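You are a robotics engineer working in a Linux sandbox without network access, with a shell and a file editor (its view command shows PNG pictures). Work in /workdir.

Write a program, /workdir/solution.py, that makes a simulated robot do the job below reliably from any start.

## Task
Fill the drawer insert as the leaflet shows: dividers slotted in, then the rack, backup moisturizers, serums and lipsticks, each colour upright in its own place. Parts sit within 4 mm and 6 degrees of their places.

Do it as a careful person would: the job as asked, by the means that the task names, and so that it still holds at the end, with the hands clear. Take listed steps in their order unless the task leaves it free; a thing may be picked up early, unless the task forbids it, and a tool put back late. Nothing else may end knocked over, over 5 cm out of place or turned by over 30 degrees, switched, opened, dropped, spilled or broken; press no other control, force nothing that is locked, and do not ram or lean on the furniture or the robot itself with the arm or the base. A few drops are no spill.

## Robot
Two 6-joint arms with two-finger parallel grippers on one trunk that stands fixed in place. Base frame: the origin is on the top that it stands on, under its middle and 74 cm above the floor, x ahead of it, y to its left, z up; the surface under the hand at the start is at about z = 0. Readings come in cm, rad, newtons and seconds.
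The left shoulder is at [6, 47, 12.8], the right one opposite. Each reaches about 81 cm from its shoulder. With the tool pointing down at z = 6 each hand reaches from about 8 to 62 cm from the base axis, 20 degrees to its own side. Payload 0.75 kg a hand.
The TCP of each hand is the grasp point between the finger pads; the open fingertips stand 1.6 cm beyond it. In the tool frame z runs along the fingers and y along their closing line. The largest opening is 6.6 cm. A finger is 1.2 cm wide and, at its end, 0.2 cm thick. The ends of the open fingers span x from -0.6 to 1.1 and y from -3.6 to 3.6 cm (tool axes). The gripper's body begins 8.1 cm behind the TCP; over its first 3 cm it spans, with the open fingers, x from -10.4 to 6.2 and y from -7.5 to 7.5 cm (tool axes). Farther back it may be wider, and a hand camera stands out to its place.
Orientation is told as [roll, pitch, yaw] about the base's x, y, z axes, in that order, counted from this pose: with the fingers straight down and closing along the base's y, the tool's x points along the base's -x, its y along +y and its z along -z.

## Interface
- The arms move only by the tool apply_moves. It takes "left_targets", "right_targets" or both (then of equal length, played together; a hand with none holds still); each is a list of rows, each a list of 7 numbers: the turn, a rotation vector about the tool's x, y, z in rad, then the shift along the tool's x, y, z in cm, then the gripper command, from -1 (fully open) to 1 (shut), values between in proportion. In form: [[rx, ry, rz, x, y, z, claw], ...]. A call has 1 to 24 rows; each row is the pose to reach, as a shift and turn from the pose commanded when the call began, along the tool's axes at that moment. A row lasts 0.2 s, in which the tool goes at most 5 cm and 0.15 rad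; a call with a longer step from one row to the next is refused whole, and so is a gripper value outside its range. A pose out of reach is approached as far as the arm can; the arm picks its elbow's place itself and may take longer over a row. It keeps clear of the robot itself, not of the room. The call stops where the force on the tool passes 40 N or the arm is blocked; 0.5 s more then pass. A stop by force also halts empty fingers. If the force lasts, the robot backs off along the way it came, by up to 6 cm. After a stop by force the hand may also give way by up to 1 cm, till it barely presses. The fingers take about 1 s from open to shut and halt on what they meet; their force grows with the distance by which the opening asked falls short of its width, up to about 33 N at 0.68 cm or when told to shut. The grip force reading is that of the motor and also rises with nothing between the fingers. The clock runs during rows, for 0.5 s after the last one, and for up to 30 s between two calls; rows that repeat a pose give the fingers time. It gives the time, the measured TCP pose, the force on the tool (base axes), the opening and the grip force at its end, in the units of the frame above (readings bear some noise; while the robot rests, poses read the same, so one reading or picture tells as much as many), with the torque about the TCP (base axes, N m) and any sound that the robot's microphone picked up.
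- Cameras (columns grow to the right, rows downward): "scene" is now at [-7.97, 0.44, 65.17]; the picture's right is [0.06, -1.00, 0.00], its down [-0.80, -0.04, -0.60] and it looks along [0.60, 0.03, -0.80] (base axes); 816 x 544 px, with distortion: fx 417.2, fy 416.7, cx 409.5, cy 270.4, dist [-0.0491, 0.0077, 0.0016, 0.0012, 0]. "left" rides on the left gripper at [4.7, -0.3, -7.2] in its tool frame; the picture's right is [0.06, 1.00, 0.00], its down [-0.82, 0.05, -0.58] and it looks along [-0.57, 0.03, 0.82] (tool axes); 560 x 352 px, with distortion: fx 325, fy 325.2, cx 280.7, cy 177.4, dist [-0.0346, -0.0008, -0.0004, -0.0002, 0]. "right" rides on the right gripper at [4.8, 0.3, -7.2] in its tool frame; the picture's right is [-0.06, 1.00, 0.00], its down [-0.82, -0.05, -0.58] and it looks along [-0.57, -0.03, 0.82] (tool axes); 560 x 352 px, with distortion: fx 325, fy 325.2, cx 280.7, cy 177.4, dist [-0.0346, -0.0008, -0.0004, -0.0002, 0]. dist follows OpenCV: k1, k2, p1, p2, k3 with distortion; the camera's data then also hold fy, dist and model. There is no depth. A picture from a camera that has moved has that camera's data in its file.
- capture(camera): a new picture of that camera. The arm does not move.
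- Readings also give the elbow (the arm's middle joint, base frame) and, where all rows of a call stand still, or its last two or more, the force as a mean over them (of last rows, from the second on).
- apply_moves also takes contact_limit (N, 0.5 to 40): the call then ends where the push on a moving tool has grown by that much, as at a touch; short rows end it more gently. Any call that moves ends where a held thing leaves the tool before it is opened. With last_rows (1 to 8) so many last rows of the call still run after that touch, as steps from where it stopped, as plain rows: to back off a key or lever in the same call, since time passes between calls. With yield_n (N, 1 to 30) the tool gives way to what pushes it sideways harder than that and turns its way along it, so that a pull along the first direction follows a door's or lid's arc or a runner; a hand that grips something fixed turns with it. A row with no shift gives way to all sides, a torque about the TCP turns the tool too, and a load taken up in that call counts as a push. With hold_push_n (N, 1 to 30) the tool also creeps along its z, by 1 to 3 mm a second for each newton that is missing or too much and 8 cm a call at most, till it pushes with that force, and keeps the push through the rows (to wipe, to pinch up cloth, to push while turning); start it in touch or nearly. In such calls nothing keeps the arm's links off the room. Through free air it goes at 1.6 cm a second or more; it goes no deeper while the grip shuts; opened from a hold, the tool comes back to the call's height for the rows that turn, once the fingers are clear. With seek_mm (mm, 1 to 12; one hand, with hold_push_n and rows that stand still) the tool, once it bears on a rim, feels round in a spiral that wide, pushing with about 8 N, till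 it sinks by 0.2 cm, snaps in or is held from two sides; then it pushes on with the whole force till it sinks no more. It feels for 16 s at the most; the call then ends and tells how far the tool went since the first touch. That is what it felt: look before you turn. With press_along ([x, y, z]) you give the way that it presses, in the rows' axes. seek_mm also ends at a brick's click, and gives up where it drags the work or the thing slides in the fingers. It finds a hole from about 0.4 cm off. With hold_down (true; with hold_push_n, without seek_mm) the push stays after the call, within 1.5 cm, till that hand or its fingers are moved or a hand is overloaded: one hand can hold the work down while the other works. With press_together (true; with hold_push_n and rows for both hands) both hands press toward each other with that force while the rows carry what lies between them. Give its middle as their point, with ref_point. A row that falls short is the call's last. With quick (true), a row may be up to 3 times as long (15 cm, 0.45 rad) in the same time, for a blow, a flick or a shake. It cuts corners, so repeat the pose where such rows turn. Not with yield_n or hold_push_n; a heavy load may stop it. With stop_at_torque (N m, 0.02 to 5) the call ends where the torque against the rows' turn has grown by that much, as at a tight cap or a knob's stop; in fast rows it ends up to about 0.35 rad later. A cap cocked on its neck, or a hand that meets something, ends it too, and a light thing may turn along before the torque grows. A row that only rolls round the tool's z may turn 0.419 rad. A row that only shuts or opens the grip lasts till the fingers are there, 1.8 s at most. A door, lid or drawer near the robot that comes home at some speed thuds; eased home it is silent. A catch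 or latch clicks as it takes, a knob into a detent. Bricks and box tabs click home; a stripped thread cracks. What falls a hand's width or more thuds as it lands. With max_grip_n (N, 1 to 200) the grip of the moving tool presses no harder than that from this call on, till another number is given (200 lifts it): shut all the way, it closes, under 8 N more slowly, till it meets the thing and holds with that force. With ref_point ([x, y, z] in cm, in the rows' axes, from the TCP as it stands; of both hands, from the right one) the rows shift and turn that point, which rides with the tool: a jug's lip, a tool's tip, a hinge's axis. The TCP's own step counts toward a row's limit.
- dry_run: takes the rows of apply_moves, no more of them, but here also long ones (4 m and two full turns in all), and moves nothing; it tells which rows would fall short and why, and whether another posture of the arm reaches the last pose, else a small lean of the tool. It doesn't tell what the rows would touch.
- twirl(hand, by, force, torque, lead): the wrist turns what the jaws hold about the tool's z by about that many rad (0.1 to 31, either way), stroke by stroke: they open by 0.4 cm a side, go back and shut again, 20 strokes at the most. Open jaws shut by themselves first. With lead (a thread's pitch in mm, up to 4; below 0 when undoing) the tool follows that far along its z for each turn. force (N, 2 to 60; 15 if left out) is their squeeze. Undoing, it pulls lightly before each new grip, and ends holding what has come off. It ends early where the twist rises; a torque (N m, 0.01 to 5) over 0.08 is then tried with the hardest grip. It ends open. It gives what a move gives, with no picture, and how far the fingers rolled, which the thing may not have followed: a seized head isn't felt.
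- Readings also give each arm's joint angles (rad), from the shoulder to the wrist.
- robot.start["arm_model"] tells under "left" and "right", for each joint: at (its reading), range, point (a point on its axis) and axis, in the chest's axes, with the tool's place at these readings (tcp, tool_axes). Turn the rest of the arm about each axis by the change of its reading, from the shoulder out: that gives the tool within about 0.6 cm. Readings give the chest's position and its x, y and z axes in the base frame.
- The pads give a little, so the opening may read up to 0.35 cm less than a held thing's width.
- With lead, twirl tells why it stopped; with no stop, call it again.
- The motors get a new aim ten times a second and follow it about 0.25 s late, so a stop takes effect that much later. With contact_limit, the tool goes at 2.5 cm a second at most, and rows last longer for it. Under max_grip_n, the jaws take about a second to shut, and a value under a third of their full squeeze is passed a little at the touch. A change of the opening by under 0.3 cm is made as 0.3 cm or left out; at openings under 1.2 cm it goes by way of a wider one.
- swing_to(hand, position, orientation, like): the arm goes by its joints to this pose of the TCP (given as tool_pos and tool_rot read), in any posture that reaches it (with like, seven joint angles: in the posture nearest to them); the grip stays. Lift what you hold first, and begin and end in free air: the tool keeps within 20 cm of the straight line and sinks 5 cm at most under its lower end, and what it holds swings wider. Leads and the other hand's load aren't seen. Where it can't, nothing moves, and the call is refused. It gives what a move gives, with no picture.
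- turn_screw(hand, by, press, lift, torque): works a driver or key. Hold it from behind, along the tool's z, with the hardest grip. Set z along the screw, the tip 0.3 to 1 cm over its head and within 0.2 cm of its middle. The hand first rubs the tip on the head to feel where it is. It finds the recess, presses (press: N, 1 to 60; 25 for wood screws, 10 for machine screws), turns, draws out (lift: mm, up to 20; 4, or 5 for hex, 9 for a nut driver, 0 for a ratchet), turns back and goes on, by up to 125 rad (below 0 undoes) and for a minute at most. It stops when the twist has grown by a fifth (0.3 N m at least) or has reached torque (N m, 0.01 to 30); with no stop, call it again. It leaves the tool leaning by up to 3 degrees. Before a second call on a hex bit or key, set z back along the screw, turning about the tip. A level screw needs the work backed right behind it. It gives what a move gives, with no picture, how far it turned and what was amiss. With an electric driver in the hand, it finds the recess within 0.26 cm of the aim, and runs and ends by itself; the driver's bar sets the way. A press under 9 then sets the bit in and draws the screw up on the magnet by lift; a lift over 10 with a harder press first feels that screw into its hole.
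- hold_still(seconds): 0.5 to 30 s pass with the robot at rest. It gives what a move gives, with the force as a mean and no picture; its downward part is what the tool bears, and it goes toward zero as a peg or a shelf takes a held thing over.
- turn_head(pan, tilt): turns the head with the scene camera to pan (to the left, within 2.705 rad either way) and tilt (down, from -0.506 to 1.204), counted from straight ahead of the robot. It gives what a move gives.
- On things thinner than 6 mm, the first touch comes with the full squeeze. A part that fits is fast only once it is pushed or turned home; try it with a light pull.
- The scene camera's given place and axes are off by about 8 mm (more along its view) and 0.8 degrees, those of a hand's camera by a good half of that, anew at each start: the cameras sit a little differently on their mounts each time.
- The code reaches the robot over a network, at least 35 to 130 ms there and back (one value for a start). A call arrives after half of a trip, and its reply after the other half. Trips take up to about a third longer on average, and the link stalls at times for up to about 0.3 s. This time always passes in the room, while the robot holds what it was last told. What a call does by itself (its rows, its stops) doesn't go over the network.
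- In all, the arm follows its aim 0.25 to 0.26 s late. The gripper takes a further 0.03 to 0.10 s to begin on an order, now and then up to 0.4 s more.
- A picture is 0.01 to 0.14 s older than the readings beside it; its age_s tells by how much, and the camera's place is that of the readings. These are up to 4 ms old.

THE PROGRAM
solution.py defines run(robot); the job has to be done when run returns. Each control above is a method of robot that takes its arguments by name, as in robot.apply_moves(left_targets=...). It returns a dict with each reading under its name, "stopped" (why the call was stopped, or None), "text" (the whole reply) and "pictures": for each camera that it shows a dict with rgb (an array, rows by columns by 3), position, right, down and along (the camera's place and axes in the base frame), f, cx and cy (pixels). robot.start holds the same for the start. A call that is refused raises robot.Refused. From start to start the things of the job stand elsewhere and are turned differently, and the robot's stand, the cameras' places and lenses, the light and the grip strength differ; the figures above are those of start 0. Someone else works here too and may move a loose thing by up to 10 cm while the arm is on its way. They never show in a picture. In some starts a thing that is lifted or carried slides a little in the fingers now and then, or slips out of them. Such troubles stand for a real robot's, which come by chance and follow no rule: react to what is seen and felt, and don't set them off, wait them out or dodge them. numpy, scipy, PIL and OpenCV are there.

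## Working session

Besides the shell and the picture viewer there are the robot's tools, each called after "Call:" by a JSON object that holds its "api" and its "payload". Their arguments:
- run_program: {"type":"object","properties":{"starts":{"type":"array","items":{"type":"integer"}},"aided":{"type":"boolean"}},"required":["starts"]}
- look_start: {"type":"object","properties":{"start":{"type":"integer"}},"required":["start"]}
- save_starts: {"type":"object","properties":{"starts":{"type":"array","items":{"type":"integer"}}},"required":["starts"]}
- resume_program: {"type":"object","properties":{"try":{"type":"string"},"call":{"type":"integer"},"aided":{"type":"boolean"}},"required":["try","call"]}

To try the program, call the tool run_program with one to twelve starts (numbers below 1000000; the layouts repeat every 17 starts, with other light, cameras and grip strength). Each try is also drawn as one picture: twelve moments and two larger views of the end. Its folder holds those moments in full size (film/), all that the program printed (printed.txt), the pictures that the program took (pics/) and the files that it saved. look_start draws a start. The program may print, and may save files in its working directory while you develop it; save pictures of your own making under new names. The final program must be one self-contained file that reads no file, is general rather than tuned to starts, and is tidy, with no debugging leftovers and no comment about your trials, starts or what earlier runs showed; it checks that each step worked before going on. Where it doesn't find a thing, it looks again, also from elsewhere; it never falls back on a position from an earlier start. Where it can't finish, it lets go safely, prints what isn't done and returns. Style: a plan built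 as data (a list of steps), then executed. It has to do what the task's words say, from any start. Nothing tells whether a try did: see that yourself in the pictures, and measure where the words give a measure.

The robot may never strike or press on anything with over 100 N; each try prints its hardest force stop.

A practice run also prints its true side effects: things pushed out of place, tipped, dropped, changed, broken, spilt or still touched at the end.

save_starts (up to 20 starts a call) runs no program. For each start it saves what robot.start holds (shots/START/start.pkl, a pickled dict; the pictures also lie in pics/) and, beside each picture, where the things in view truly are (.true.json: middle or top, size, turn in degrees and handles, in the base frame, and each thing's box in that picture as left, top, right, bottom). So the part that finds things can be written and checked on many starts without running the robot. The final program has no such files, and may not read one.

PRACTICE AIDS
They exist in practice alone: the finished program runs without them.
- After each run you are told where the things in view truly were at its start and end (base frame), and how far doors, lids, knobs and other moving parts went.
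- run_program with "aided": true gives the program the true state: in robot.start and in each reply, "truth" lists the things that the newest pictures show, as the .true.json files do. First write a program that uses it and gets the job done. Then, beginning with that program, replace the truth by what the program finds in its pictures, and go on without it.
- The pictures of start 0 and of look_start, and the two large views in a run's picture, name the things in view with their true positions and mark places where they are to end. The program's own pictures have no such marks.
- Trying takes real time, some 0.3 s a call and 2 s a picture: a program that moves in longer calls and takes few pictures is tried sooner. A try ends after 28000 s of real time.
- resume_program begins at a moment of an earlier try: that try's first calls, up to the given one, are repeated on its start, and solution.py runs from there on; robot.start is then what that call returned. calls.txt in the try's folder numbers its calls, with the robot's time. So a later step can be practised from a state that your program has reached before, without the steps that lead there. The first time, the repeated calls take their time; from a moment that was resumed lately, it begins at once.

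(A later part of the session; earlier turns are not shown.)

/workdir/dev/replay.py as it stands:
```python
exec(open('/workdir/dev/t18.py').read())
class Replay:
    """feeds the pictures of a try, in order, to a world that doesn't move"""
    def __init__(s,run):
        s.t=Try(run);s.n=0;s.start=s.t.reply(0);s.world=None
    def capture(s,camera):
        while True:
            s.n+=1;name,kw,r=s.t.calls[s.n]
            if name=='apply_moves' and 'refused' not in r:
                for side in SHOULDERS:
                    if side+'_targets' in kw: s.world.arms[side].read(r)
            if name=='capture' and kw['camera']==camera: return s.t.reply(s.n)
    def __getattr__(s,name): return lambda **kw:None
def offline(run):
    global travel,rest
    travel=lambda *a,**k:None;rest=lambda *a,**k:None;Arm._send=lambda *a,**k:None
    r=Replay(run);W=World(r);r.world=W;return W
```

```bash
cd /workdir && cat src/d_vision.py src/e_finding.py
```

```text
# ----------------------------------------------------------------------------
# Pictures, and fitting the models' edges to them
# ----------------------------------------------------------------------------


def told_pose(picture):
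    return squared(pose(picture['position'], np.array([picture[k] for k in ('right', 'down', 'along')], float).T))


class View:
    """A picture, the frame from which it was taken, and how the arms stood then."""

    def __init__(self, picture, frame, camera=None, postures=None):
        self.frame, self.camera, self.postures = frame, camera, postures
        self.rgb = np.asarray(picture['rgb'], np.float32)
        self.smooth = cv2.GaussianBlur(self.rgb, (0, 0), 0.6)
        self.size = np.array(self.rgb.shape[1::-1])
        self.focal = np.array([picture['f'], picture.get('fy', picture['f'])], float)
        self.centre = np.array([picture['cx'], picture['cy']], float)
        self.dist = np.array(picture.get('dist', np.zeros(5)), float)

    @property
    def T(self):
        return self.frame.T

    def _bend(self, xy):
        k1, k2, p1, p2, k3 = self.dist
        x, y = xy[..., 0], xy[..., 1]
        r2 = np.minimum(x * x + y * y, 3.0)
        k = 1 + r2 * (k1 + r2 * (k2 + r2 * k3))
        return np.stack([x * k + 2 * p1 * x * y + p2 * (r2 + 2 * x * x),
                         y * k + p1 * (r2 + 2 * y * y) + 2 * p2 * x * y], -1)

    def project(self, points):
        """Pixels and depths of points of the base frame."""
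        c = apply(inverse(self.T), points)
        z = c[..., 2]
        return self._bend(c[..., :2] / np.maximum(z, 0.3)[..., None]) * self.focal + self.centre, z

    def rays(self, pixels):
        want = (np.asarray(pixels, float) - self.centre) / self.focal
        xy = want.copy()
        for _ in range(6):
            xy += want - self._bend(xy)
        return unit(np.concatenate([xy, np.ones_like(xy[..., :1])], -1)) @ self.T[:3, :3].T

    def shows(self, pixels, depth, margin=3):
        return (depth > 1) & np.all((pixels > margin) & (pixels < self.size - 1 - margin), -1)

    def sample(self, pixels, image=None):
        image = self.smooth if image is None else image
        flat = np.asarray(pixels, np.float32).reshape(-1, 2)
        count = len(flat)
        flat = np.concatenate([flat, np.zeros((512 - count % 512, 2), np.float32)]).reshape(-1, 512, 2)
        out = cv2.remap(image, flat, None, cv2.INTER_LINEAR, borderMode=cv2.BORDER_REPLICATE)
        return out.reshape((-1,) + image.shape[2:])[:count].reshape(np.shape(pixels)[:-1] + image.shape[2:])


HOLLOW_TRUST = 0.5


class Edges:
    """Points on the visible edges of a thing, each with the steps in the picture that may be it."""

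    CHOICES = 4

    def __init__(self, view, thing, scene, step=5.0):
        self.view, self.thing = view, thing
        eye = view.T[:3, 3]
        points, tangents = thing.shape.outline(apply(inverse(thing.T), eye))
        pixels, depth = view.project(apply(thing.T, points))
        along = view.project(apply(thing.T, points + tangents))[0] - pixels
        length = np.linalg.norm(along, axis=1)
        keep = view.shows(pixels, depth) & (length > 0.25 * np.linalg.norm(tangents, axis=1) * view.focal[0] / np.maximum(depth, 1))
        keep &= np.diff(np.floor(np.cumsum(np.where(keep, np.minimum(length / step, 1), 0))), prepend=0) > 0
        index = np.flatnonzero(keep)
        pixels, across = pixels[index], unit(along[index]) @ [[0, 1.0], [-1.0, 0]]
        to_point = apply(thing.T, points[index]) - eye
        reach = np.linalg.norm(to_point, axis=1)
        rays = np.concatenate([unit(to_point), view.rays(pixels - 1.3 * across), view.rays(pixels + 1.3 * across)])
        t, material, normal, _ = (np.split(x, 3) for x in cast(scene, eye, rays))
        differs = (material[1] != material[2]) | (np.sum(normal[1] * normal[2], 1) < 0.7)
        drop = np.minimum(t[1], 500) - np.minimum(t[2], 500)
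        drop = np.sign(drop) * (np.abs(drop) > 1.0 + 0.02 * reach)
        keep = (t[0] > reach - 0.06) & (differs | (drop != 0))
        tone = [TONES[material[k]] + np.outer(SIDE_SHADE * (np.maximum(normal[k][:, 2], 0) - 1), [1, 0, 0]) for k in (1, 2)]
        self.index, self.across = index[keep], across[keep]
        self.points = points[self.index]
        self.sides = np.stack([material[1], material[2]], 1)[keep]
        self.change = (tone[1] - tone[0] + np.outer(drop * DROP_SHADE, [1, 0, 0]))[keep]
        self.leeway = (TONE_SPREADS[material[1]] ** 2 + TONE_SPREADS[material[2]] ** 2)[keep]
        self.trust = np.where(t[1] + t[2] < 2 * reach, HOLLOW_TRUST, 1.0)[keep]
        self.leeway[:, 0] += 0.03 * (np.sum((normal[1] - normal[2]) ** 2, 1) + np.abs(drop))[keep]

    def __len__(self):
        return len(self.points)

    def search(self, reach):
        """Finds the steps within reach pixels and how much each looks like the expected one."""
        view, n = self.view, len(self)
        pixels = view.project(apply(self.thing.T, self.points))[0]
        s = np.arange(-reach - 3, reach + 3.1, 0.5)
        line = pixels[:, None] + s[:, None] * self.across[:, None]
        along = (self.across @ [[0, 1.0], [-1.0, 0]])[:, None]
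        profile = sum(view.sample(line + k * along) for k in (-2, -1, 0, 1, 2)) / 5
        slope = np.linalg.norm(profile[:, 7:-5] - profile[:, 5:-7], axis=2)
        tone = tones(profile)
        change = tone[:, 12:] - tone[:, :-12]
        change[..., 0] = tone[:, 10:-2, 0] - tone[:, 2:-10, 0]
        leeway = self.leeway[:, None] + (0.25 * self.change[:, None]) ** 2
        miss = np.sum((change - self.change[:, None]) ** 2 / leeway, 2)
        strength = np.sum((change / TONE_NOISE) ** 2, 2)
        rival = cv2.dilate(slope, np.ones((1, 13), np.uint8))
        crisp = slope - 0.5 * cv2.blur(slope, (13, 1))
        crisp = np.maximum(crisp, 0) ** 2
        weight = (1 + miss / 6) ** -3 * strength / (strength + 9) * crisp / (crisp + 6 + (0.2 * rival) ** 2)
        before, at, after = slope[:, :-2], slope[:, 1:-1], slope[:, 2:]
        peak = (at > before) & (at >= after) & view.shows(line[:, 7:-7], 9.0, 1)
        weight = np.where(peak, weight[:, 1:-1], 0)
        place = s[7:-7] + 0.25 * np.clip((before - after) / np.minimum(before - 2 * at + after, -1e-6), -1, 1)
        best = np.argsort(-weight, 1)[:, :self.CHOICES + reach // 8]
        self.weight = np.take_along_axis(weight, best, 1)
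        self.found = np.take_along_axis(place, best, 1) + np.sum(pixels * self.across, 1)[:, None]

    def misses(self):
        """The distances from the points to the steps found."""
        pixels = self.view.project(apply(self.thing.T, self.points))[0]
        return (self.found - np.sum(pixels * self.across, 1)[:, None]) * self.trust[:, None]

    def slopes(self):
        """How far the points move across their edges with a nudge of the thing, and of the camera."""
        T = self.thing.T
        world = apply(T, self.points)
        pixels = self.view.project(world + np.r_[np.zeros((1, 3)), np.eye(3) * 0.01][:, None])[0]
        level = np.sum(pixels * self.across, 2)
        grad = (level[1:] - level[0]).T / 0.01 * self.trust[:, None]
        return np.c_[grad, np.cross(world - T[:3, 3], grad)], -np.c_[grad, np.cross(world - self.view.T[:3, 3], grad)]

    def support(self, width=1.0):
        """For each point, how well the picture bears it out (0 to 1)."""
        near = np.exp(-0.5 * (self.misses() / width) ** 2)
        return np.max(np.minimum(self.weight * 4, 1) * near, 1)


EDGE_NOISE = 0.9
OUTLIER = 0.02
# Points of one thing err together, so all of them tell no more than this many independent ones.
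POINTS_WORTH = 120


class Steps:
    """The steps found near all edge points, as a linear problem in unknowns of unit variance."""

    def __init__(self, miss, weight, worth, J, mean):
        self.miss, self.weight, self.worth, self.J, self.mean = miss, weight, worth, J, mean

    def settle(self, x, width):
        """Robust least squares in which each point leans on the steps near it."""
        for w in np.r_[np.geomspace(width, 0.8, 7), 0.7, 0.7]:
            r = self.miss - (self.J @ x)[:, None]
            p = self.weight * np.exp(-0.5 * (r / w) ** 2)
            p *= self.worth[:, None] / (p.sum(1, keepdims=True) + OUTLIER)
            noise = max(w, EDGE_NOISE) ** 2
            H = (self.J * p.sum(1)[:, None]).T @ self.J / noise + np.eye(len(x))
            x = x + np.linalg.solve(H, self.J.T @ np.sum(p * r, 1) / noise + self.mean - x)
        return x, H

    def merits(self, tries, width, skip=1):
        r = self.miss[::skip, :, None] - (self.J[::skip] @ tries.T)[:, None]
        p = np.sum(self.weight[::skip, :, None] * np.exp(-0.5 * (r / width) ** 2), 1)
        return 0.5 * skip * self.worth[::skip] @ np.log1p(p / OUTLIER) - 0.5 * np.sum((tries - self.mean) ** 2, 1)

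    def solve(self, doubt, share, random):
        """The best of many starts, for points that may be off by doubt pixels."""
        size = len(self.mean)
        starts, width = [np.zeros(size)], float(np.clip(doubt, 1.2, 3.0))
        if doubt <= 1.2:
            return self.settle(starts[0], width)
        tries = random.normal(size=(int(min(1500, 60 * doubt)), size)) * share
        width = max(1.5, 0.3 * doubt)
        order = np.argsort(-self.merits(tries, width, max(1, len(self.J) // 300)))
        starts += list(tries[order[:int(min(12, 3 + doubt))]])
        results = []
        for _ in range(3):
            results += [self.settle(x, width) for x in starts]
            x, H = results[int(np.argmax(self.merits(np.array([r[0] for r in results]), 0.8)))]
            results, width = [(x, H)], min(width, 2.0)
            loose = np.eye(size) + (H - np.eye(size)) * min(0.1, 0.6 / self.worth.sum())
            starts = x + random.normal(size=(8, size)) @ np.linalg.cholesky(np.linalg.inv(loose)).T
        return x, H


class Fit:
    """Corrects the beliefs so that the edges of things lie on the edges in pictures.

    pairs lists (view, thing) to match; scene(view) gives the placed shapes that may hide them.
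    With a seed, the fit begins at a pose drawn from the beliefs and not at the likeliest one."""

    def __init__(self, beliefs, pairs, scene, rounds=3, seed=0, step=5.0):
        frames = list(dict.fromkeys(f for view, thing in pairs for f in (view.frame, thing)))
        used = np.flatnonzero(np.any([f.jacobian() for f in frames], (0, 1)))
        values, vectors = np.linalg.eigh(beliefs.cov[np.ix_(used, used)])
        values, vectors = values[values > 1e-11], vectors[:, values > 1e-11]
        to_states = beliefs.cov[:, used] @ vectors / np.sqrt(values)
        random = np.random.default_rng(seed)
        self.moved, H = random.normal(size=len(values)) * (seed > 0), np.eye(len(values))
        beliefs.correct(to_states @ self.moved)
        for turn in range(rounds):
            shapes = {view: scene(view) for view in dict(pairs)}
            self.nudges = {f: f.jacobian() @ to_states for f in frames}
            self.edges = [e for e in (Edges(view, thing, shapes[view], step) for view, thing in pairs) if len(e)]
            if not self.edges:
                break
            doubts = [np.sqrt(np.percentile(np.sum(self._slopes(e) ** 2, 1), 80)) * 0.3 ** turn for e in self.edges]
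            for e, doubt in zip(self.edges, doubts):
                e.search(int(np.clip(3 * doubt + 3, 4, 70)))
            x, H = self.steps().solve(max(doubts), 0.4 ** turn, random)
            self.moved += x
            beliefs.correct(to_states @ x)
        beliefs.cov -= to_states @ (np.eye(len(H)) - np.linalg.inv(H)) @ to_states.T

    def _slopes(self, edges):
        by_thing, by_camera = edges.slopes()
        return by_thing @ self.nudges[edges.thing] + by_camera @ self.nudges[edges.view.frame]

    def steps(self):
        most = max(e.weight.shape[1] for e in self.edges)

        def stack(rows):
            return np.concatenate([np.pad(r, ((0, 0), (0, most - r.shape[1]))) for r in rows])

        worth = np.concatenate([np.full(len(e), POINTS_WORTH / (POINTS_WORTH + len(e))) for e in self.edges])
        return Steps(stack(e.misses() for e in self.edges), stack(e.weight for e in self.edges), worth,
                     np.concatenate([self._slopes(e) for e in self.edges]), -self.moved)

    def support(self, thing=None, view=None):
        """How well the pictures bear out the edges (0 to 1), and how many points were looked at."""
        each = [e.support() for e in self.edges if thing in (None, e.thing) and view in (None, e.view)]
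        each = np.concatenate(each + [np.zeros(0)])
        return each.sum() / max(len(each), 1), len(each)


# ----------------------------------------------------------------------------
# Finding things by their colours and shapes
# ----------------------------------------------------------------------------

GROUNDS = (MATERIAL['table'], MATERIAL['mat'])
DEEPEST_SHADE = 0.8


class Evidence:
    """How much more the pixels of a view look like a material than like what is known to be there."""

    STEP, MOST = 2, 2.5

    def __init__(self, view, scene):
        self.view, self.eye = view, view.T[:3, 3]
        tone = tones(view.smooth[::self.STEP, ::self.STEP])
        self.grid = tone.shape[:2]
        self.rays = view.rays(np.indices(self.grid)[::-1].reshape(2, -1).T * self.STEP)
        self.depth, self.material, _, self.owner = cast(scene, self.eye, self.rays)
        self.tone = self._relit(tone.reshape(-1, 3))
        self.likeness = self._likeness(self.tone)
        self.best, self._gains = self.likeness.max(0), {}
        self.grounds = GROUNDS if MATERIAL['mat'] in self.material else GROUNDS[:1]
        self._explain()

    def _relit(self, tone):
        """Takes out the colour cast, the uneven light and the shadows, as the table and the mat show them."""
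        ground = np.isin(self.material, GROUNDS + (MATERIAL['wood'],))
        miss = tone - TONES[self.material]
        some = miss[ground][::max(1, ground.sum() // 400)] if ground.any() else miss[:1]
        crowd = np.exp(-0.5 * np.sum(((some[:, None] - some) / [0.4, 0.04, 0.03]) ** 2, 2))
        light = np.average(some, 0, crowd[np.argmax(crowd.sum(1))])
        miss -= light
        bare = ground * np.exp(-0.5 * np.sum((miss / TONE_SPREADS[self.material])[:, 1:] ** 2, 1))
        level = np.zeros(len(tone))
        for size, brighter, darker in ((31, 0.3, 0.45), (9, 0.12, 0.3)):
            rest = miss[:, 0] - level
            weight = bare * np.exp(-0.5 * (rest / np.where(rest > 0, brighter, darker)) ** 2)
            total, count = (cv2.blur(cv2.blur(np.float32(x).reshape(self.grid), (size, size)), (size, size)).ravel()
                            for x in (weight * rest, weight))
            level += total / (count + 0.05)
        return np.float32(tone - light - np.outer(level, [1, 0, 0]))

    @staticmethod
    def _likeness(tone):
        """The log density of each pixel's tones for each material."""
        shade = np.outer(~np.isin(np.arange(len(TONES)), GROUNDS), [0.4 * SIDE_SHADE, 0, 0])
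        centre, scale = TONES - shade, np.hypot(TONE_SPREADS, shade)
        terms = np.float32(np.c_[np.ones_like(centre), -2 * centre, centre ** 2] / np.tile(scale, 3) ** 2)
        miss = terms @ np.c_[tone ** 2, tone, np.ones_like(tone)].T
        density = (1 + miss / 12) ** -7.5 / np.float32(np.prod(scale, 1))[:, None]
        return np.log(density + 0.3 * density[MATERIAL['unknown']] + 0.3)

    def _explain(self):
        self.known = np.full(len(self.rays), -np.inf, np.float32)
        for material in np.unique(self.material):
            size = 9 if material in (MATERIAL['robot'], MATERIAL['unknown']) else 3
            near = cv2.dilate(np.uint8(self.material == material).reshape(self.grid), np.ones((size, size))).ravel() > 0
            like = self.likeness[list(self.grounds) if material in GROUNDS else [material]].max(0)
            if material not in GROUNDS:
                like = np.where((like > self.best - self.MOST) | (material == MATERIAL['unknown']), self.best, like)
            np.maximum(self.known, like, out=self.known, where=near)
        self._gains = {}

    def add(self, placed):
        depth, material, _, _ = cast([placed], self.eye, self.rays)
        closer = depth < self.depth
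        self.depth[closer], self.material[closer] = depth[closer], material[closer]
        self._explain()

    def gain(self, material):
        """Little is lost where it may be in the shade or bear a white label; nothing is gained where another fits better."""
        if material not in self._gains:
            like, miss = self.likeness[material], self.tone - TONES[material]
            shade = np.clip(-miss[:, 0], 0, DEEPEST_SHADE)
            miss += np.outer(shade, [1, 0.4 * TONES[material, 1], 0.4 * TONES[material, 2]])
            least = np.clip(0.5 * (3 - np.sum((miss / TONE_SPREADS[material]) ** 2, 1)), -self.MOST, -0.1)
            least[self.likeness[MATERIAL['rubber']] > self.best - 1.0] = -0.1
            self._gains[material] = np.float32(np.clip(like - self.known, least, np.maximum(like - self.best + self.MOST, 0)))
        return self._gains[material]

    def _gain_at(self, materials, at):
        gain = np.zeros(at.shape, np.float32)
        for material in np.unique(materials):
            gain[..., materials == material] = self.gain(material)[at[..., materials == material]]
        return gain

    def rough(self, points, materials):
        """The mean gain at the points of each of many guesses."""
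        pixels, depth = self.view.project(points)
        column, row = np.moveaxis(np.clip(np.rint(pixels / self.STEP), 0, np.array(self.grid[::-1]) - 1).astype(int), -1, 0)
        at = row * self.grid[1] + column
        seen = self.view.shows(pixels, depth, 0) & (np.linalg.norm(points - self.eye, axis=-1) < self.depth[at] + 1.0)
        return np.mean(self._gain_at(materials, at) * seen, 1)

    def exact(self, placed):
        """The gain over the part of a shape that is in sight, and that part's area (cm2)."""
        depth, material, _, _ = cast([placed], self.eye, self.rays)
        at = np.flatnonzero(depth < self.depth + 0.3)
        area = (depth[at] * self.STEP / self.view.focal[0]) ** 2 * (self.rays[at] @ self.view.T[:3, 2]) ** 3
        return np.array([area @ self._gain_at(material[at], at), area.sum()])

    def agreement(self, index):
        """The share of the pixels of the scene's shape with this index that look like it, and their number."""
        at = np.flatnonzero(self.owner == index)
        bare = self.likeness[np.ix_(GROUNDS, at)].max(0)
        alike = self.likeness[self.material[at], at] > np.maximum(bare, self.best[at] - self.MOST)
        return alike.sum() / max(len(at), 1), len(at)


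class Search:
    """The poses at which a shape at rest explains the most. Guesses are rows of x, y and yaw."""

    def __init__(self, shape, kind, evidences, ground, random):
        self.shape, self.kind, self.evidences, self.ground, self.random = shape, kind, evidences, ground, random
        self.points, self.materials = shape.filling(int(np.clip(50 * shape.radius, 300, 2000)), random)
        self.main = np.bincount(self.materials).argmax()
        self.poses = [T for stance in kind.stances for T in self._best(stance)]
        self.poses.sort(key=lambda T: -self.score(T)[0])

    def score(self, T):
        return sum(e.exact(Placed(self.shape, T)) for e in self.evidences)

    def _spread(self, stance, guesses, points):
        """Where points of the shape lie for each guess."""
        local = (points - self.shape.middle) @ stance.R.T
        c, s = np.cos(guesses[:, 2:]), np.sin(guesses[:, 2:])
        level = self.ground(guesses[:, :2])[:, None] + stance.lift + (stance.R @ self.shape.middle)[2]
        return np.stack([guesses[:, :1] + c * local[..., 0] - s * local[..., 1],
                         guesses[:, 1:2] + s * local[..., 0] + c * local[..., 1], level + local[..., 2]], -1)

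    def _seeds(self, stance, evidence, count):
        """Guesses that put some point of the shape on a pixel of its main colour."""
        gain = cv2.blur(evidence.gain(self.main).reshape(evidence.grid), (3, 2)).ravel()
        weight = np.maximum(gain, 0) ** 2 * np.isin(evidence.material, GROUNDS + (MATERIAL['wood'],)) + 1e-9
        rays = evidence.rays[self.random.choice(len(gain), count, p=weight / weight.sum())]
        points = self.random.choice(self.points[self.materials == self.main], count)[:, None]
        guesses = np.c_[np.zeros((count, 2)), self.random.uniform(-np.pi, np.pi, count)]
        for _ in range(2):
            at = self._spread(stance, guesses, points)[:, 0]
            reach = (at[:, 2:] - evidence.eye[2]) / np.minimum(rays[:, 2:], -0.05)
            guesses[:, :2] += (evidence.eye + reach * rays - at)[:, :2]
        return guesses

    def _rough(self, stance, guesses, count):
        points = self._spread(stance, guesses, self.points[:count])
        inside = np.all((points[..., :2] > WORK_AREA[0]) & (points[..., :2] < WORK_AREA[1]), (1, 2))
        return np.where(inside, sum(e.rough(points, self.materials[:count]) for e in self.evidences), -np.inf)

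    def _distinct(self, stance, guesses, merits, count, apart):
        chosen, turns = [], self.kind.turns if stance is UPRIGHT else 1
        for _ in range(count):
            best = int(np.argmax(merits))
            if chosen and merits[best] == -np.inf:
                break
            chosen.append(guesses[best])
            gap = guesses - guesses[best]
            merits = np.where((np.hypot(gap[:, 0], gap[:, 1]) < apart) & (np.abs(wrap(gap[:, 2] * turns)) < 0.6), -np.inf, merits)
        return np.array(chosen)

    def _improved(self, stance, guesses, share, count):
        """Tries random steps along the shape's own axes, and keeps the best for each guess."""
        extent = np.abs(stance.R @ (self.shape.high - self.shape.low))[:2]
        steps = self.random.normal(size=(len(guesses), 24, 3)) * share * np.r_[extent + 3, (extent.min() + 3) / self.shape.radius]
        steps *= np.eye(4, 3, dtype=bool)[np.arange(24) % 4] | (np.arange(24)[:, None] % 4 == 3)
        steps *= 0.15 ** self.random.random((len(guesses), 24, 1))
        steps[:, 0] = 0
        c, s = np.cos(guesses[:, 2:]), np.sin(guesses[:, 2:])
        along, across, turn = np.moveaxis(steps, -1, 0)
        tries = guesses[:, None] + np.stack([c * along - s * across, s * along + c * across, turn], -1)
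        merits = self._rough(stance, tries.reshape(-1, 3), count).reshape(len(guesses), -1)
        return tries[np.arange(len(guesses)), merits.argmax(1)], merits.max(1)

    def twins(self, T):
        """Poses that are easily taken for this one: turned end for end, or moved on by one hole."""
        if MATERIAL['hole'] in self.materials:
            return [T @ pose((s * HOLE_PITCH, 0, 0)) for s in (1, -1)]
        if T[2, 2] < 0.5:
            pivot = pose(apply(T, (0, 0, self.points[self.materials == self.main, 2].max() / 2)))
            return [pivot @ pose(R=rot_z(np.pi)) @ inverse(pivot) @ T]
        return [T @ pose(R=rot_z(np.pi))] if self.kind.turns == 1 else []

    def _best(self, stance):
        few, apart = len(self.points) // 5, min(0.5 * self.shape.radius, 2.5)
        guesses = np.concatenate([self._seeds(stance, e, 1500 // len(self.evidences)) for e in self.evidences])
        merits = self._rough(stance, guesses, few)
        for kept, count, shares in ((16, few, (0.5, 0.5, 0.4, 0.3, 0.2)), (4, len(self.points), (0.3, 0.3, 0.2, 0.2, 0.1, 0.1))):
            guesses = self._distinct(stance, guesses, merits, kept, apart)
            for share in shares:
                guesses, merits = self._improved(stance, guesses, share, count)
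        guesses = self._distinct(stance, guesses, merits, 3, 0.6 * apart)
        origins = self._spread(stance, guesses, np.zeros((1, 3)))[:, 0]
        return [pose(p, rot_z(yaw) @ stance.R) for p, yaw in zip(origins, guesses[:, 2])]
```

```bash
cd /workdir && grep -h "DRY" runs/015_*/notes.txt | sed 's/^\[[0-9]*\] //' | sed 's/[0-9][0-9.]*/N/g' | sort | uniq -c | sort -rn | head -12 | cut -c1-420; cat dev/n.sh; cat dev/tab.py; cat dev/left.py; cat dev/r.py; cat dev/t30.py
```

```text
    171 DRY left every row is in reach
    152 DRY right every row is in reach
     50 DRY left left hand would fall short: row N (row N: joint N at its end (N is at the shoulder); short by N cm and N rad; another posture of the arm reaches the last pose)
      7 DRY right right hand would fall short: row N, N, N, N, N, N (row N: joint N at its end (N is at the shoulder); short by N cm and N rad; another posture of the arm reaches the last pose)
      3 DRY right right hand would fall short: row N, N, N (row N: joint N at its end (N is at the shoulder); short by N cm and N rad; another posture of the arm reaches the last pose)
      3 DRY left left hand would fall short: row N (row N: the arm is stretched; short by N cm and N rad; another posture of the arm reaches the last pose)
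      2 DRY left left hand would fall short: row N, N, N, N, N (row N: joint N at its end (N is at the shoulder); short by N cm and N rad; another posture of the arm reaches the last pose)
      2 DRY left left hand would fall short: row N, N (row N: the arm would meet the robot's body; short by N cm and N rad; no clear posture reaches the last pose from here; it does with the tool turned by [N, N, N] rad about the base axes)
      1 DRY right right hand would fall short: row N, N, N, N (row N: joint N at its end (N is at the shoulder); short by N cm and N rad; another posture of the arm reaches the last pose)
      1 DRY left left hand would fall short: row N, N, N, N, N, N, N (row N: joint N at its end (N is at the shoulder); short by N cm and N rad; another posture of the arm reaches the last pose)
      1 DRY left left hand would fall short: row N, N, N (row N: joint N at its end (N is at the shoulder); short by N cm and N rad; another posture of the arm reaches the last pose)
      1 DRY left left hand would fall short: row N (row N: the arm would meet the robot's body; short by N cm and N rad; no clear posture reaches the last pose from here; it does with the tool turned by [-N, N, N] rad about the base axes)
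#!/bin/bash
# n.sh RUN FROM TO [grep -v pattern]
awk -v a=$2 -v b=$3 '{n=substr($1,2)+0} n>=a&&n<=b' /workdir/runs/$1/notes.txt | grep -v -E "\] (PIC|move|ATTEMPT${4:+|$4})" | sed 's/long divider /LD/g; s/short divider /SD/g;s/  */ /g; s/\[ /[/g; s/ \]/]/g; s/REPORT //; s/belief-truth/b-t/; s/ sd \[[^]]*\]//; s/off seat/off/; s/\([^0-9]\)0\./\1./g' | cut -c1-200
"""tab.py PART RUNS..: one line per placement attempt series"""
import sys,re,glob,numpy as np,pickle
part=sys.argv[1]
num=lambda s:[float(x) for x in re.findall(r'-?\d+\.\d*',s)]
for d in sorted(x for a in sys.argv[2:] for x in glob.glob(f'/workdir/runs/{a}')):
    calls=[]
    with open(d+'/replies.pkl','rb') as f:
        try:
            while 1: calls.append(pickle.load(f))
        except Exception: pass
    cur=None;moves={}
    def flush():
        global cur
        if cur and cur['seq']: print(d.split('start')[1],cur['n'],cur['head'],' '.join(cur['seq'])[:230])
        cur=None
    for l in open(d+'/notes.txt'):
        n=int(l[1:l.index(']')]) if l[0]=='[' else 0
        m=re.match(r"\[\d+\] MOVE (.*?) [\d.]+ \('(\w+)', array\(\[(.*?)\]\), array\(\[(.*?)\]",l)
        if m: moves[m[1]]=(m[2],num(m[3]),num(m[4]))
        m=re.match(r'\[\d+\] GRIPPED (.*?) [\d.]+ \[',l)
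        if m:
            flush()
            if part in m[1] and m[1] in moves:
                s,g,p=moves[m[1]];cur=dict(n=n,side=s,head=f'{s[0]} gx{g[0]:.0f} ({p[0]:.0f},{p[1]:.0f})',seq=[])
        if not cur: continue
        m=re.search(r'REPORT (above|down|left) .*?off seat \[(.*?)\] \[(.*?)\]',l)
        if m:
            o,r=num(m[2]),num(m[3]);bt=re.search(r'belief-truth \[(.*?)\]',l);bt=num(bt[1]) if bt else [0,0,0]
            if m[1]=='above': cur['ab']=f'<{o[1]-bt[1]:+.2f}'.replace('0.','.')
            elif m[1]=='down' and cur.get('dn'): cur['seq'].append(cur.pop('ab','')+f'>{o[2]:.1f}');cur['dn']=0
            elif m[1]=='left': cur['seq'].append(f'={o[2]:.2f}');flush()
        elif ' DOWN ' in l:
            cur['dn']=1
            if 'lean' not in cur:
                r=next(calls[k][2] for k in range(n,0,-1) if cur['side']+'_tool_rot' in calls[k][2])[cur['side']+'_tool_rot'];cur['lean']=1
                cur['head']+=' L%.0f'%np.degrees(np.arccos(np.cos(r[0])*np.cos(r[1])))
        elif 'AGAIN' in l: cur['seq'].append('|')
        elif 'TROUBLE' in l: cur['seq'].append('T');flush()
    flush()
"""left.py RUNS..: where the parts were left, by belief and corrected by the truth"""
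import sys,re,glob,numpy as np,collections
np.set_printoptions(precision=2,suppress=True,linewidth=170)
num=lambda s:np.array([float(x) for x in re.findall(r'-?\d+\.\d*',s)])
S=collections.defaultdict(list)
for d in sorted(x for a in sys.argv[1:] for x in glob.glob(f'/workdir/runs/{a}')):
    last={};prev=None
    for l in open(d+'/notes.txt'):
        m=re.search(r'REPORT (left|down|above) (.*?) off seat \[(.*?)\] \[(.*?)\]',l)
        if m:
            bt=re.search(r'belief-truth \[(.*?)\]',l)
            if m[1]=='left': last[m[2]]=(num(m[3]),num(bt[1]) if bt else np.full(3,np.nan),prev['down'],prev['above'])
            else: prev={**(prev or {}),m[1]:num(m[3])}
    for n,v in last.items(): S[re.sub(r' \d|^\w+ (?=jar|serum|lipstick)','',n)].append(np.r_[v])
for k,v in S.items():
    v=np.array(v);print(k,len(v),'left',v[:,:3].mean(0),'sd',v[:,:3].std(0),'max xy %.2f'%np.hypot(*v[:,:2].T).max(),'| b-t',np.nanmean(v[:,3:6],0),np.nanstd(v[:,3:6],0),'| down',v[:,6:9].mean(0),v[:,6:9].std(0),'| above sd',v[:,9:11].std(0))
"""r.py RUN N [experiment]: builds a solution.py that goes on from checkpoint N of that try"""
import sys,subprocess,base64,pickle,zlib
run,n=sys.argv[1],int(sys.argv[2])
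subprocess.run(['python3','/workdir/dev/build.py',sys.argv[3] if len(sys.argv)>3 else '/workdir/dev/x_all.py'])
blob=base64.b64encode(zlib.compress(open(f'/workdir/runs/{run}/ck_{n}.pkl','rb').read())).decode()
calls=[]
with open(f'/workdir/runs/{run}/replies.pkl','rb') as f:
    while len(calls)<=n: calls.append(pickle.load(f))
open('/workdir/solution.py','a').write(f'''
import base64 as _b,zlib as _z
_RESUME[:]=[_pickle.loads(_z.decompress(_b.b64decode({blob!r}))),_pickle.loads(_z.decompress(_b.b64decode({base64.b64encode(zlib.compress(pickle.dumps(calls))).decode()!r})))]
''')
"""t30.py RUN..: offline plan check on recorded surveys (cached in /workdir/dev/cache)"""
exec(open('/workdir/dev/replay.py').read())
_n=note;run=None;exec(open('/workdir/dev/debug.py').read());note=_n
def checkpoint(*a): pass
def search(*a): pass
Arm.can_follow=lambda *a:True
def surveyed(run):
    W=offline(run);f=f'/workdir/dev/cache/{run}.pkl';os.makedirs('/workdir/dev/cache',exist_ok=True)
    if os.path.exists(f): revive(W,pickle.load(open(f,'rb')))
    else: survey(W);pickle.dump(snapshot(W),open(f,'wb'))
    return W
OUT=[]
def transfer(W,thing,m):
    step,out=OUT;lean=lambda T:round(np.degrees(np.arccos(-(T@m.grasp)[2,2])))
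    out.append(('' if thing.name.startswith(step.part) else '<'+thing.name+'> ')+f'{m.arm.side[0]}{m.cost:.0f}:{lean(m.start)}/{lean(m.place.at(0))}');thing.put(m.place.at(0))
_shove=shove_insert
def shove_insert(W,t): _shove(W,t);OUT[1].append('SHOVE');W.insert.doubted=False
def check(run):
  W=surveyed(run);print(run,'missing',[t.name for t in W.things.values() if not t.found],'doubted',[t.name for t in W.things.values() if t.doubted])
  for t in W.things.values(): t.doubted=False
  for step in make_plan(W):
    out=[];t=time.time()
    for k in range(6):
        try: OUT[:]=[step,out];advance(W,step)
        except Trouble:
            out.append('IMPOSSIBLE')
            for thing in parts_for(W,step)[:1]: thing.found=True;thing.put(step.place.at(0))
            is_done(W,step);break
        if is_done(W,step): break
    print(''.join(w[:2] for w in step.part.split()),*out,*(['(%.0fs)'%(time.time()-t)] if time.time()-t>8 else []),end=' | ')
  print()
if sys.argv[0].endswith('t30.py'):
  for run in sys.argv[1:]: check(run)
```

```bash
cd /workdir && export OMP_NUM_THREADS=1 && python3 dev/tab.py "short" "015_*" "014_*" | cut -c1-190; python3 dev/left.py "015_*"
```

```text
34 154 r gx2 (22,-5) L11 <-.09>0.3 >0.2 =0.17
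34 196 l gx-2 (43,12) L2 <+.00>2.2 >0.1 =0.12
34 237 r gx-2 (43,5) L30 <-.11>2.3 >0.1 =0.08
34 282 r gx-2 (43,-2) L14 <+.10>2.3 >0.1 =0.08
37 168 r gx2 (22,-6) L8 <-.08>0.2 >0.1 =0.15
37 211 l gx-2 (43,12) L6 <+.03>2.1 >0.1 =0.12
37 251 r gx-2 (43,5) L29 <+.12>2.1 >1.4 >1.4 | <+.10>2.7 | <+.30>2.8 | <+.00>2.3 >0.1 =0.09
37 340 r gx-2 (43,-2) L2 <+.01>2.2 >0.1 =0.10
39 149 r gx2 (21,-5) L10 <+.02>0.3 >0.2 =0.18
39 191 l gx-2 (42,13) L4 <-.10>2.1 >0.2 =0.14
39 231 r gx-2 (42,6) L30 <-.02>2.1 >1.4 >1.4 | <+.09>2.4 | <+.20>2.5 | T
39 323 r gx-2 (42,6) L29 <-.03>2.4 | <+.08>2.5 | T
39 405 r gx-2 (42,6) L30 <-.03>2.5 | <+.07>2.4 | T
39 477 r gx-2 (42,6) L32 <-.04>2.2 >1.4 >1.4 | <+.17>1.8 >0.1 =0.09
39 543 r gx-3 (42,-1) L10 <-.04>2.4 >1.3 >0.2 =0.11
42 149 r gx2 (22,-5) L9 <+.12>0.3 >0.1 =0.14
42 188 l gx-2 (42,12) L3 <-.10>2.1 >0.2 =0.16
42 227 r gx-3 (42,5) L32 <+.10>2.0 >0.2 =0.10
42 269 r gx3 (42,-2) L22 <-.01>2.7 | <+.08>2.7 | <+.09>2.9 | <-.12>2.0 >1.4 >0.2 | <+.05>2.7 | <-.04>1.9 >0.1 =0.13
45 184 r gx2 (22,-5) L9 <+.06>0.1 >0.1 =0.12
45 228 l gx-2 (42,11) L3 <-.11>2.5 | <-.01>2.0 >0.2 =0.16
45 290 r gx-2 (42,4) L34 <-.01>2.0 >1.5 >1.5 | <+.08>1.9 >0.1 =0.10
45 358 r gx3 (43,-3) L25 <-.01>2.7 | <-.01>2.3 >0.1 =0.10
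49 144 r gx2 (22,-10) L11 <-.09>0.3 >0.3 =0.15
49 186 l gx-2 (41,10) L8 <+.07>2.0 >0.2 =0.16
49 223 r gx-2 (41,3) L25 <+.14>2.6 | <+.25>2.7 | <+.25>2.6 | <+.02>2.7 | <+.12>2.9 | <+.04>2.7 | T
49 366 r gx-2 (41,3) L15 <+.14>2.6 | T
long divider 12 left [0.   0.   0.11] sd [0.04 0.03 0.02] max xy 0.07 | b-t [-0.01  0.03  0.02] [0.05 0.02 0.01] | down [-0.   -0.01  0.13] [0.05 0.08 0.06] | above sd [0.06 0.06]
short divider 17 left [-0.04 -0.    0.11] sd [0.05 0.05 0.03] max xy 0.15 | b-t [ 0.05 -0.    0.02] [0.08 0.06 0.02] | down [-0.03 -0.01  0.13] [0.05 0.08 0.06] | above sd [0.08 0.06]
rack 5 left [-0.07 -0.06  0.17] sd [0.12 0.05 0.02] max xy 0.20 | b-t [0.03 0.02 0.07] [0.05 0.05 0.02] | down [-0.05 -0.02  0.34] [0.1  0.07 0.11] | above sd [0.07 0.08]
jar 20 left [ 0.04 -0.03  0.08] sd [0.09 0.08 0.02] max xy 0.22 | b-t [0.04 0.   0.05] [0.06 0.07 0.03] | down [ 0.04 -0.04  0.11] [0.1  0.08 0.04] | above sd [0.07 0.07]
serum 20 left [-0.02 -0.01  0.05] sd [0.13 0.09 0.03] max xy 0.29 | b-t [-0.01  0.01 -0.01] [0.06 0.06 0.04] | down [ 0.08 -0.03  0.09] [0.15 0.09 0.07] | above sd [0.06 0.07]
lipstick 20 left [-0.01  0.05 -0.09] sd [0.09 0.07 0.02] max xy 0.38 | b-t [ 0.04 -0.    0.02] [0.06 0.05 0.04] | down [-0.07  0.03 -0.01] [0.05 0.06 0.07] | above sd [0.05 0.06]
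```

```bash
cd /workdir && grep -h -E "TROUBLE" runs/01[2-5]_*/notes.txt | sed 's/^\[[0-9]*\] //' | sort | uniq -c | sort -rn | cut -c1-260; grep -n "TROUBLE" runs/015_start45/notes.txt | cut -c1-250; ls runs/015_start45 | head -20; cat runs/015_start45/printed.txt | head
```

```text
     60 TROUBLE the left arm has no room to get there
     11 TROUBLE the right arm has no room to get there
     10 TROUBLE the left arm was stopped: the arm fell short
      3 TROUBLE the short divider 3 has shifted too far in the fingers
      3 TROUBLE not in sight where it was: long holder
      2 TROUBLE the long divider 1 does not go in
      2 TROUBLE not in sight where it was: short holder
      1 TROUBLE the short divider 3 does not go in
      1 TROUBLE the short divider 2 has shifted too far in the fingers
      1 TROUBLE the short divider 2 does not go in
      1 TROUBLE the short divider 1 does not go in
      1 TROUBLE the right arm was stopped: the arm fell short
      1 TROUBLE the long divider 2 does not go in
      1 TROUBLE the left arm was stopped: stopped in row 5 (left hand): the held thing left the tool; the commanded pose is now the measured one
      1 TROUBLE neither hand can get at the rack
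1230:[597] TROUBLE the left arm has no room to get there
1271:[619] TROUBLE not in sight where it was: long holder
1662:[797] TROUBLE the left arm was stopped: stopped in row 5 (left hand): the held thing left the tool; the commanded pose is now the measured one
calls.txt
ck_1002.pkl
ck_1041.pkl
ck_105.pkl
ck_120.pkl
ck_172.pkl
ck_215.pkl
ck_278.pkl
ck_346.pkl
ck_396.pkl
ck_434.pkl
ck_474.pkl
ck_512.pkl
ck_548.pkl
ck_57.pkl
ck_584.pkl
ck_597.pkl
ck_619.pkl
ck_667.pkl
ck_708.pkl
missing []
teal serum: the left arm has no room to get there
teal serum: not in sight where it was: long holder
red lipstick: the left arm was stopped: stopped in row 5 (left hand): the held thing left the tool; the commanded pose is now the measured one
not placed []
```

```bash
cd /workdir && bash dev/n.sh 015_start45 780 812 | head -40; awk '{n=substr($1,2)+0} n>=792&&n<=799' runs/015_start45/notes.txt | grep "\] move" | cut -c1-330; for r in 34 37 39 42 45 49; do python3 - <<E
import pickle
f=open('/workdir/runs/015_start$r/replies.pkl','rb');n=0;S=set()
try:
    while 1:
        c=pickle.load(f);t=c[2].get('text','')
        for l in t.split('\n'):
            if 'sound' in l.lower() or 'heard' in l.lower() or 'thud' in l.lower(): print($r,n,l[:200])
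        n+=1
except EOFError: pass
E
done
```

```text
[783] WATCH brown serum .55(163)/.65(43)/.57(28) all .60 moved 3.429
[783] WATCH brown serum .56(164)/.64(44)/.57(27) all .60 moved 3.352
[783] left brown serum off [.1 .06 .08] [.2 . -.] b-t [-.09 -.1 .01] true [39.9, 15.1, 6.3] 64.0 0 insert [40.0, 4.3, 2.8] -89.0
[783] CHECKPOINT red lipstick cpu 367.075
[783] MOVE red lipstick 11.333 ('left', array([1.309, . , 5.332]), array([33.205, 14.727, 3.154]))
[785] DRY left every row is in reach
[788] WATCH red lipstick .85(19)/.00(0) all .75 moved 2.106
[788] WATCH red lipstick .85(20)/.00(0) all .75 moved 2.025
[788] hover red lipstick b-t [-.06 -.27 .2] true [15.0, -7.6, .9] -88.0 90 insert [40.0, 4.3, 2.8] -89.0
[789] SETTLE .159 7.442 [2. -2. 2. -3. -3. 1.]
[790] SETTLE .319 .423 [. -12. 7. -12. -6. 4.]
[791] SETTLE .266 .389 [1. -14. 3. -12. -7. 4.]
[792] SETTLE .077 .059 [1. -15. 7. -10. -9. 1.]
[794] WATCH red lipstick .75(117)/.44(6) all .74 moved 2.062
[794] WATCH red lipstick .74(117)/.44(6) all .73 moved 1.414
[794] hover red lipstick b-t [-.03 -.3 .19] true [15.0, -7.6, .9] -88.0 90 insert [40.0, 4.3, 2.8] -89.0
[794] SETTLE .148 .045 [1. -15. 7. -10. -9. 1.]
[795] REACHED [.166 .041 .169 -.002 .006 -.001]
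[796] GRIPPED red lipstick 1.76 [.224 .03 .02 -.004 -.001 -.003]
[797] TROUBLE the left arm was stopped: stopped in row 5 (left hand): the held thing left the tool; the commanded pose is now the measured one
[797] CHECKPOINT red lipstick cpu 368.915
[802] DRY right every row is in reach
[805] DRY right every row is in reach
[807] WATCH red lipstick .06(69)/.21(59) all .13 moved 3.113
[807] WATCH red lipstick .13(69)/.53(59) all .32 moved 3.069
[809] SEARCH red lipstick True [15.247 -2.723 .924] tilt 90 sup .81 n 133 gain 2.26 [96. 69. 68.]
[810] DRY right every row is in reach
[792] move left 9 [-1.618  0.807  1.006  0.501  1.394 -1.749] [-1.615  0.818  0.985  0.511  1.412 -1.743] 3.17 [-1.5  4.2  4. ] None
[795] move left 5 [-1.61   0.834  1.038  0.51   1.343 -1.77 ] [-1.608  0.836  1.028  0.513  1.353 -1.762] 3.17 [-0.9 -0.4  4.2] None
[796] move left 2 [-1.61   0.834  1.038  0.51   1.343 -1.77 ] [-1.61   0.837  1.033  0.521  1.347 -1.767] 1.76 [-1.2 -6.5  5. ] None
[797] move left 5 [-1.61   0.753  0.972  0.499  1.438 -1.706] [-1.61   0.787  0.973  0.512  1.435 -1.714] 0.0 [-0.1 -5.1  2. ] stopped in row 5 (left hand): the held thing left the tool; the commanded pose is now the measured one
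[798] move left 6 [-1.61   0.725  0.873  0.495  1.541 -1.646] [-1.609  0.746  0.882  0.499  1.537 -1.649] 0.0 [ 0.5 -2.9 -5.9] None
[799] move left 2 [-1.61   0.725  0.873  0.495  1.541 -1.646] [-1.609  0.748  0.868  0.499  1.548 -1.647] 6.61 [  0.1 -13.1  -2.5] None
```

```bash
cd /workdir && cat dev/replay.py dev/t22.py dev/all22.sh dev/lib.py dev/build.py | cut -c1-220; ls runs
```

```text
exec(open('/workdir/dev/t18.py').read())
class Replay:
    """feeds the pictures of a try, in order, to a world that doesn't move"""
    def __init__(s,run):
        s.t=Try(run);s.n=0;s.start=s.t.reply(0);s.world=None
    def capture(s,camera):
        while True:
            s.n+=1;name,kw,r=s.t.calls[s.n]
            if name=='apply_moves' and 'refused' not in r:
                for side in SHOULDERS:
                    if side+'_targets' in kw: s.world.arms[side].read(r)
            if name=='capture' and kw['camera']==camera: return s.t.reply(s.n)
    def __getattr__(s,name): return lambda **kw:None
def offline(run):
    global travel,rest
    travel=lambda *a,**k:None;rest=lambda *a,**k:None;Arm._send=lambda *a,**k:None
    r=Replay(run);W=World(r);r.world=W;return W
exec(open('/workdir/dev/replay.py').read())
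ims=[]
for run in sys.argv[1:]:
    n=int(run.split('start')[1])%17;log.clear();t=time.time()
    W=offline(run);kept=[]
    L=World.look
    def look(s,*c):
        v=L(s,*c);kept.extend(v);return v
    World.look=look
    survey(W);World.look=L
    print(run[4:],round(time.time()-t),(W.insert.middle-truth(n)[0]['centre']).round(1),*[f'{l[2]:.2f}/{l[4]:.0f}' for l in log if l[0]=='CALIBRATE'],'|',' | '.join(compare(W,n)))
    open(f'/tmp/log_{run}','w').write(''.join(' '.join(str(round(x,2) if isinstance(x,float) else x) for x in l)+'\n' for l in log))
    if len(sys.argv)==2:
        vs=[v for v in kept if v.camera!='scene'];vs=vs[6:9]+vs[15:18]
        tile([render(v,W.scene(v),gamma=.7) for v in vs],3,'v/a.png');cv2.imwrite('v/b.png',render(kept[-1],W.scene(kept[-1]),gamma=.7))
export OMP_NUM_THREADS=1; cd /workdir
(python3 dev/t22.py 009_start{18,19,20,22,23,24,26} 008_start{0,8} > /tmp/o1 2>&1 &  python3 dev/t22.py 009_start{21,29,30,32} 008_start{10,11,14,16} >/tmp/o2 2>&1; wait; cat /tmp/o1 /tmp/o2)
import glob,os,pickle,sys,time,json
sys.path.insert(0,'/workdir/dev')
for _f in sorted(glob.glob('/workdir/src/*.py')): exec(compile(open(_f).read(),_f,'exec'))
np.set_printoptions(precision=3,suppress=True,linewidth=170)
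def draw(view,edges,scale=2,flip=None,crop=None,gamma=1):
    im=np.ascontiguousarray((255*(np.clip(view.rgb[...,::-1],0,255)/255)**gamma).astype(np.uint8))
    im=cv2.resize(im,None,fx=scale,fy=scale,interpolation=cv2.INTER_CUBIC)
    for e in edges:
        if e.view is not view: continue
        px=view.project(apply(e.thing.T,e.points))[0]; s=e.support() if hasattr(e,'weight') else np.ones(len(px))
        for p,k in zip(px,s):
            cv2.circle(im,tuple(int(v) for v in np.round(((p+.5)*scale-.5)*16)),10 if scale<3 else 18,(0,255,0) if k>.4 else (0,0,255),-1,cv2.LINE_AA,4)
    if crop is not None: im=im[int(crop[1]*scale):int(crop[3]*scale),int(crop[0]*scale):int(crop[2]*scale)]
    if view.size[0]<600 if flip is None else flip: im=im[::-1,::-1]
    return np.ascontiguousarray(im)
def render(view,scene,scale=1,alpha=.5,flip=None,gamma=1):
    """picture with the outlines of the rendered models"""
    W,H=(view.size*scale).astype(int);px=(np.stack(np.meshgrid(np.arange(W),np.arange(H)),-1).reshape(-1,2)+.5)/scale-.5
    r=[cast(scene,view.T[:3,3],view.rays(c)) for c in np.array_split(px,max(1,len(px)//30000))]
    d,m,n,o=[np.concatenate(x) for x in zip(*r)];lab=(o*64+m).reshape(H,W);n=n.reshape(H,W,3)
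    ed=np.zeros((H,W),bool)
    ed[1:]|=(lab[1:]!=lab[:-1])|(np.sum(n[1:]*n[:-1],2)<.6);ed[:,1:]|=(lab[:,1:]!=lab[:,:-1])|(np.sum(n[:,1:]*n[:,:-1],2)<.6)
    im=draw(view,[],scale,False,None,gamma)[:H,:W];im[ed]=im[ed]*(1-alpha)+np.array([0,255,0])*alpha
    if view.size[0]<600 if flip is None else flip: im=im[::-1,::-1]
    return np.ascontiguousarray(im)
def tile(ims,cols,out):
    ims=list(ims);H=max(i.shape[0] for i in ims);W=max(i.shape[1] for i in ims)
    ims=[np.pad(i,((0,H-i.shape[0]),(0,W-i.shape[1]),(0,0))) for i in ims]
    while len(ims)%cols: ims.append(ims[0]*0)
    cv2.imwrite(out,np.vstack([np.hstack(ims[i:i+cols]) for i in range(0,len(ims),cols)]))
def bundle(P,sig,build,items,iters=8,widths=(3,2.5,2,1.5,1.2,1,.8,.8),step=4):
    """Fits shape parameters. build(P)->{key:Shape}; items: (beliefs, [(view,thing)], scene()); things carry .key"""
    P0=dict(P);keys=[k for k in P if sig.get(k,.3)>0];n=len(keys)
    Ls=[]
    for B,_,_ in items:
        w,V=np.linalg.eigh(B.cov);Ls.append([V[:,w>1e-10]*np.sqrt(w[w>1e-10]),np.zeros((w>1e-10).sum())])
    for it in range(iters):
        w=widths[min(it,len(widths)-1)]
        S=build(P); D=[build({**P,k:P[k]+1e-5}) for k in keys]
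        A=np.diag([1/sig.get(k,.3)**2 for k in keys]);b=A@np.array([P0[k]-P[k] for k in keys]);back=[];sup=[]
        for (B,pairs,scene),Lu in zip(items,Ls):
            L,u=Lu;H=np.eye(len(u));g=-u.copy();C=np.zeros((len(u),n))
            for f in B.frames:
                if getattr(f,'key',None) in S: f.shape=S[f.key]
            for v,th in pairs:
                e=Edges(v,th,scene(v),step)
                if len(e)<5: continue
                e.search(int(3*w+2)); miss=e.misses();Jt,Jc=e.slopes(); J=(Jt@th.jacobian()+Jc@v.frame.jacobian())@L
                Jp=np.zeros((len(e),n))
                if getattr(th,'key',None) in S:
                  eye=apply(inverse(th.T),v.T[:3,3]);base=th.shape.outline(eye)[0]
                  for k,Sk in enumerate(D):
                    o=Sk[th.key].outline(eye)[0]
                    if len(o)==len(base): Jp[:,k]=np.sum(((o-base)[e.index]/1e-5)@th.T[:3,:3].T*Jt[:,:3],1)
                  sup.append(e.support().mean())
                Jp[np.abs(Jp)>1e3]=0
                p=e.weight*np.exp(-.5*(miss/w)**2);p/=p.sum(1,keepdims=True)+OUTLIER
                W=p.sum(1)[:,None];r=(p*miss).sum(1)
                H+=(J*W).T@J;g+=J.T@r;C+=(J*W).T@Jp;A+=(Jp*W).T@Jp;b+=Jp.T@r
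            Hi=np.linalg.inv(H);A-=C.T@Hi@C;b-=C.T@Hi@g;back.append((B,Lu,Hi,g,C))
        d=np.linalg.solve(A,b)*1.2
        for k,x in zip(keys,d): P[k]+=x
        for B,Lu,Hi,g,C in back: du=Hi@(g-C@d);Lu[1]+=du;B.correct(Lu[0]@du)
    S=build(P)
    for B,_,_ in items:
        for f in B.frames:
            if getattr(f,'key',None) in S: f.shape=S[f.key]
    print('support',round(np.mean(sup),3),{k:round(float(P[k]),3) for k in keys})
    return P
def note(*a): pass
class Try:
    """the recorded calls of a try; reply(n) has its pictures loaded"""
    def __init__(s,run):
        s.dir=glob.glob(f'/workdir/runs/{run}/')[0];s.calls=[]
        with open(s.dir+'replies.pkl','rb') as f:
            try:
                while 1: s.calls.append(pickle.load(f))
            except (EOFError,pickle.UnpicklingError): pass
        files=sorted(glob.glob(s.dir+'pics/*.png'),key=lambda f:int(os.path.basename(f).split('_')[0]));s.files={}
        for c in('left','right','scene'):
            mine=[f for f in files if f.endswith(c+'.png')];want=[n for n,k in enumerate(s.calls) if c in k[2].get('pictures',{})]
            s.files.update({(n,c):f for n,f in zip(want,mine)})
    def reply(s,n):
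        r=dict(s.calls[n][2])
        r['pictures']={c:dict(p,rgb=cv2.imread(s.files[n,c])[...,::-1].copy()) for c,p in r.get('pictures',{}).items()}
        return r
    def pics(s):
        return [(int(w[0][1:-1]),w[2],w[3]) for w in map(str.split,open(s.dir+'notes.txt')) if w[1]=='PIC']
"""build.py [final | experiment.py]"""
import glob,sys,ast
s=''.join(open(f).read().rstrip('\n')+'\n\n\n' for f in sorted(glob.glob('/workdir/src/*.py'))).rstrip('\n')+'\n'
if sys.argv[1:]==['final']: s=''.join(l for l in s.splitlines(True) if not l.rstrip().endswith('#DBG'))
else: s+=''.join('\n'+open(f).read() for f in sys.argv[1:])+'\n'+open('/workdir/dev/debug.py').read()
ast.parse(s);open('/workdir/solution.py','w').write(s);print(len(s.splitlines()),'lines')
002_start11
003_start2
004_start1
004_start3
004_start5
005_start1
005_start2
005_start3
006_start1
006_start3
007_start0
007_start4
008_start0
008_start10
008_start11
008_start14
008_start15
008_start16
008_start4
008_start8
009_start18
009_start19
009_start20
009_start21
009_start22
009_start23
009_start24
009_start26
009_start29
009_start30
009_start32
010_start1
010_start19
010_start2
011_start3
012_start0
012_start19
012_start20
012_start26
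013_start0
013_start19
013_start20
013_start26
013_start5
014_start5
015_start34
015_start37
015_start39
015_start42
015_start45
015_start49
```

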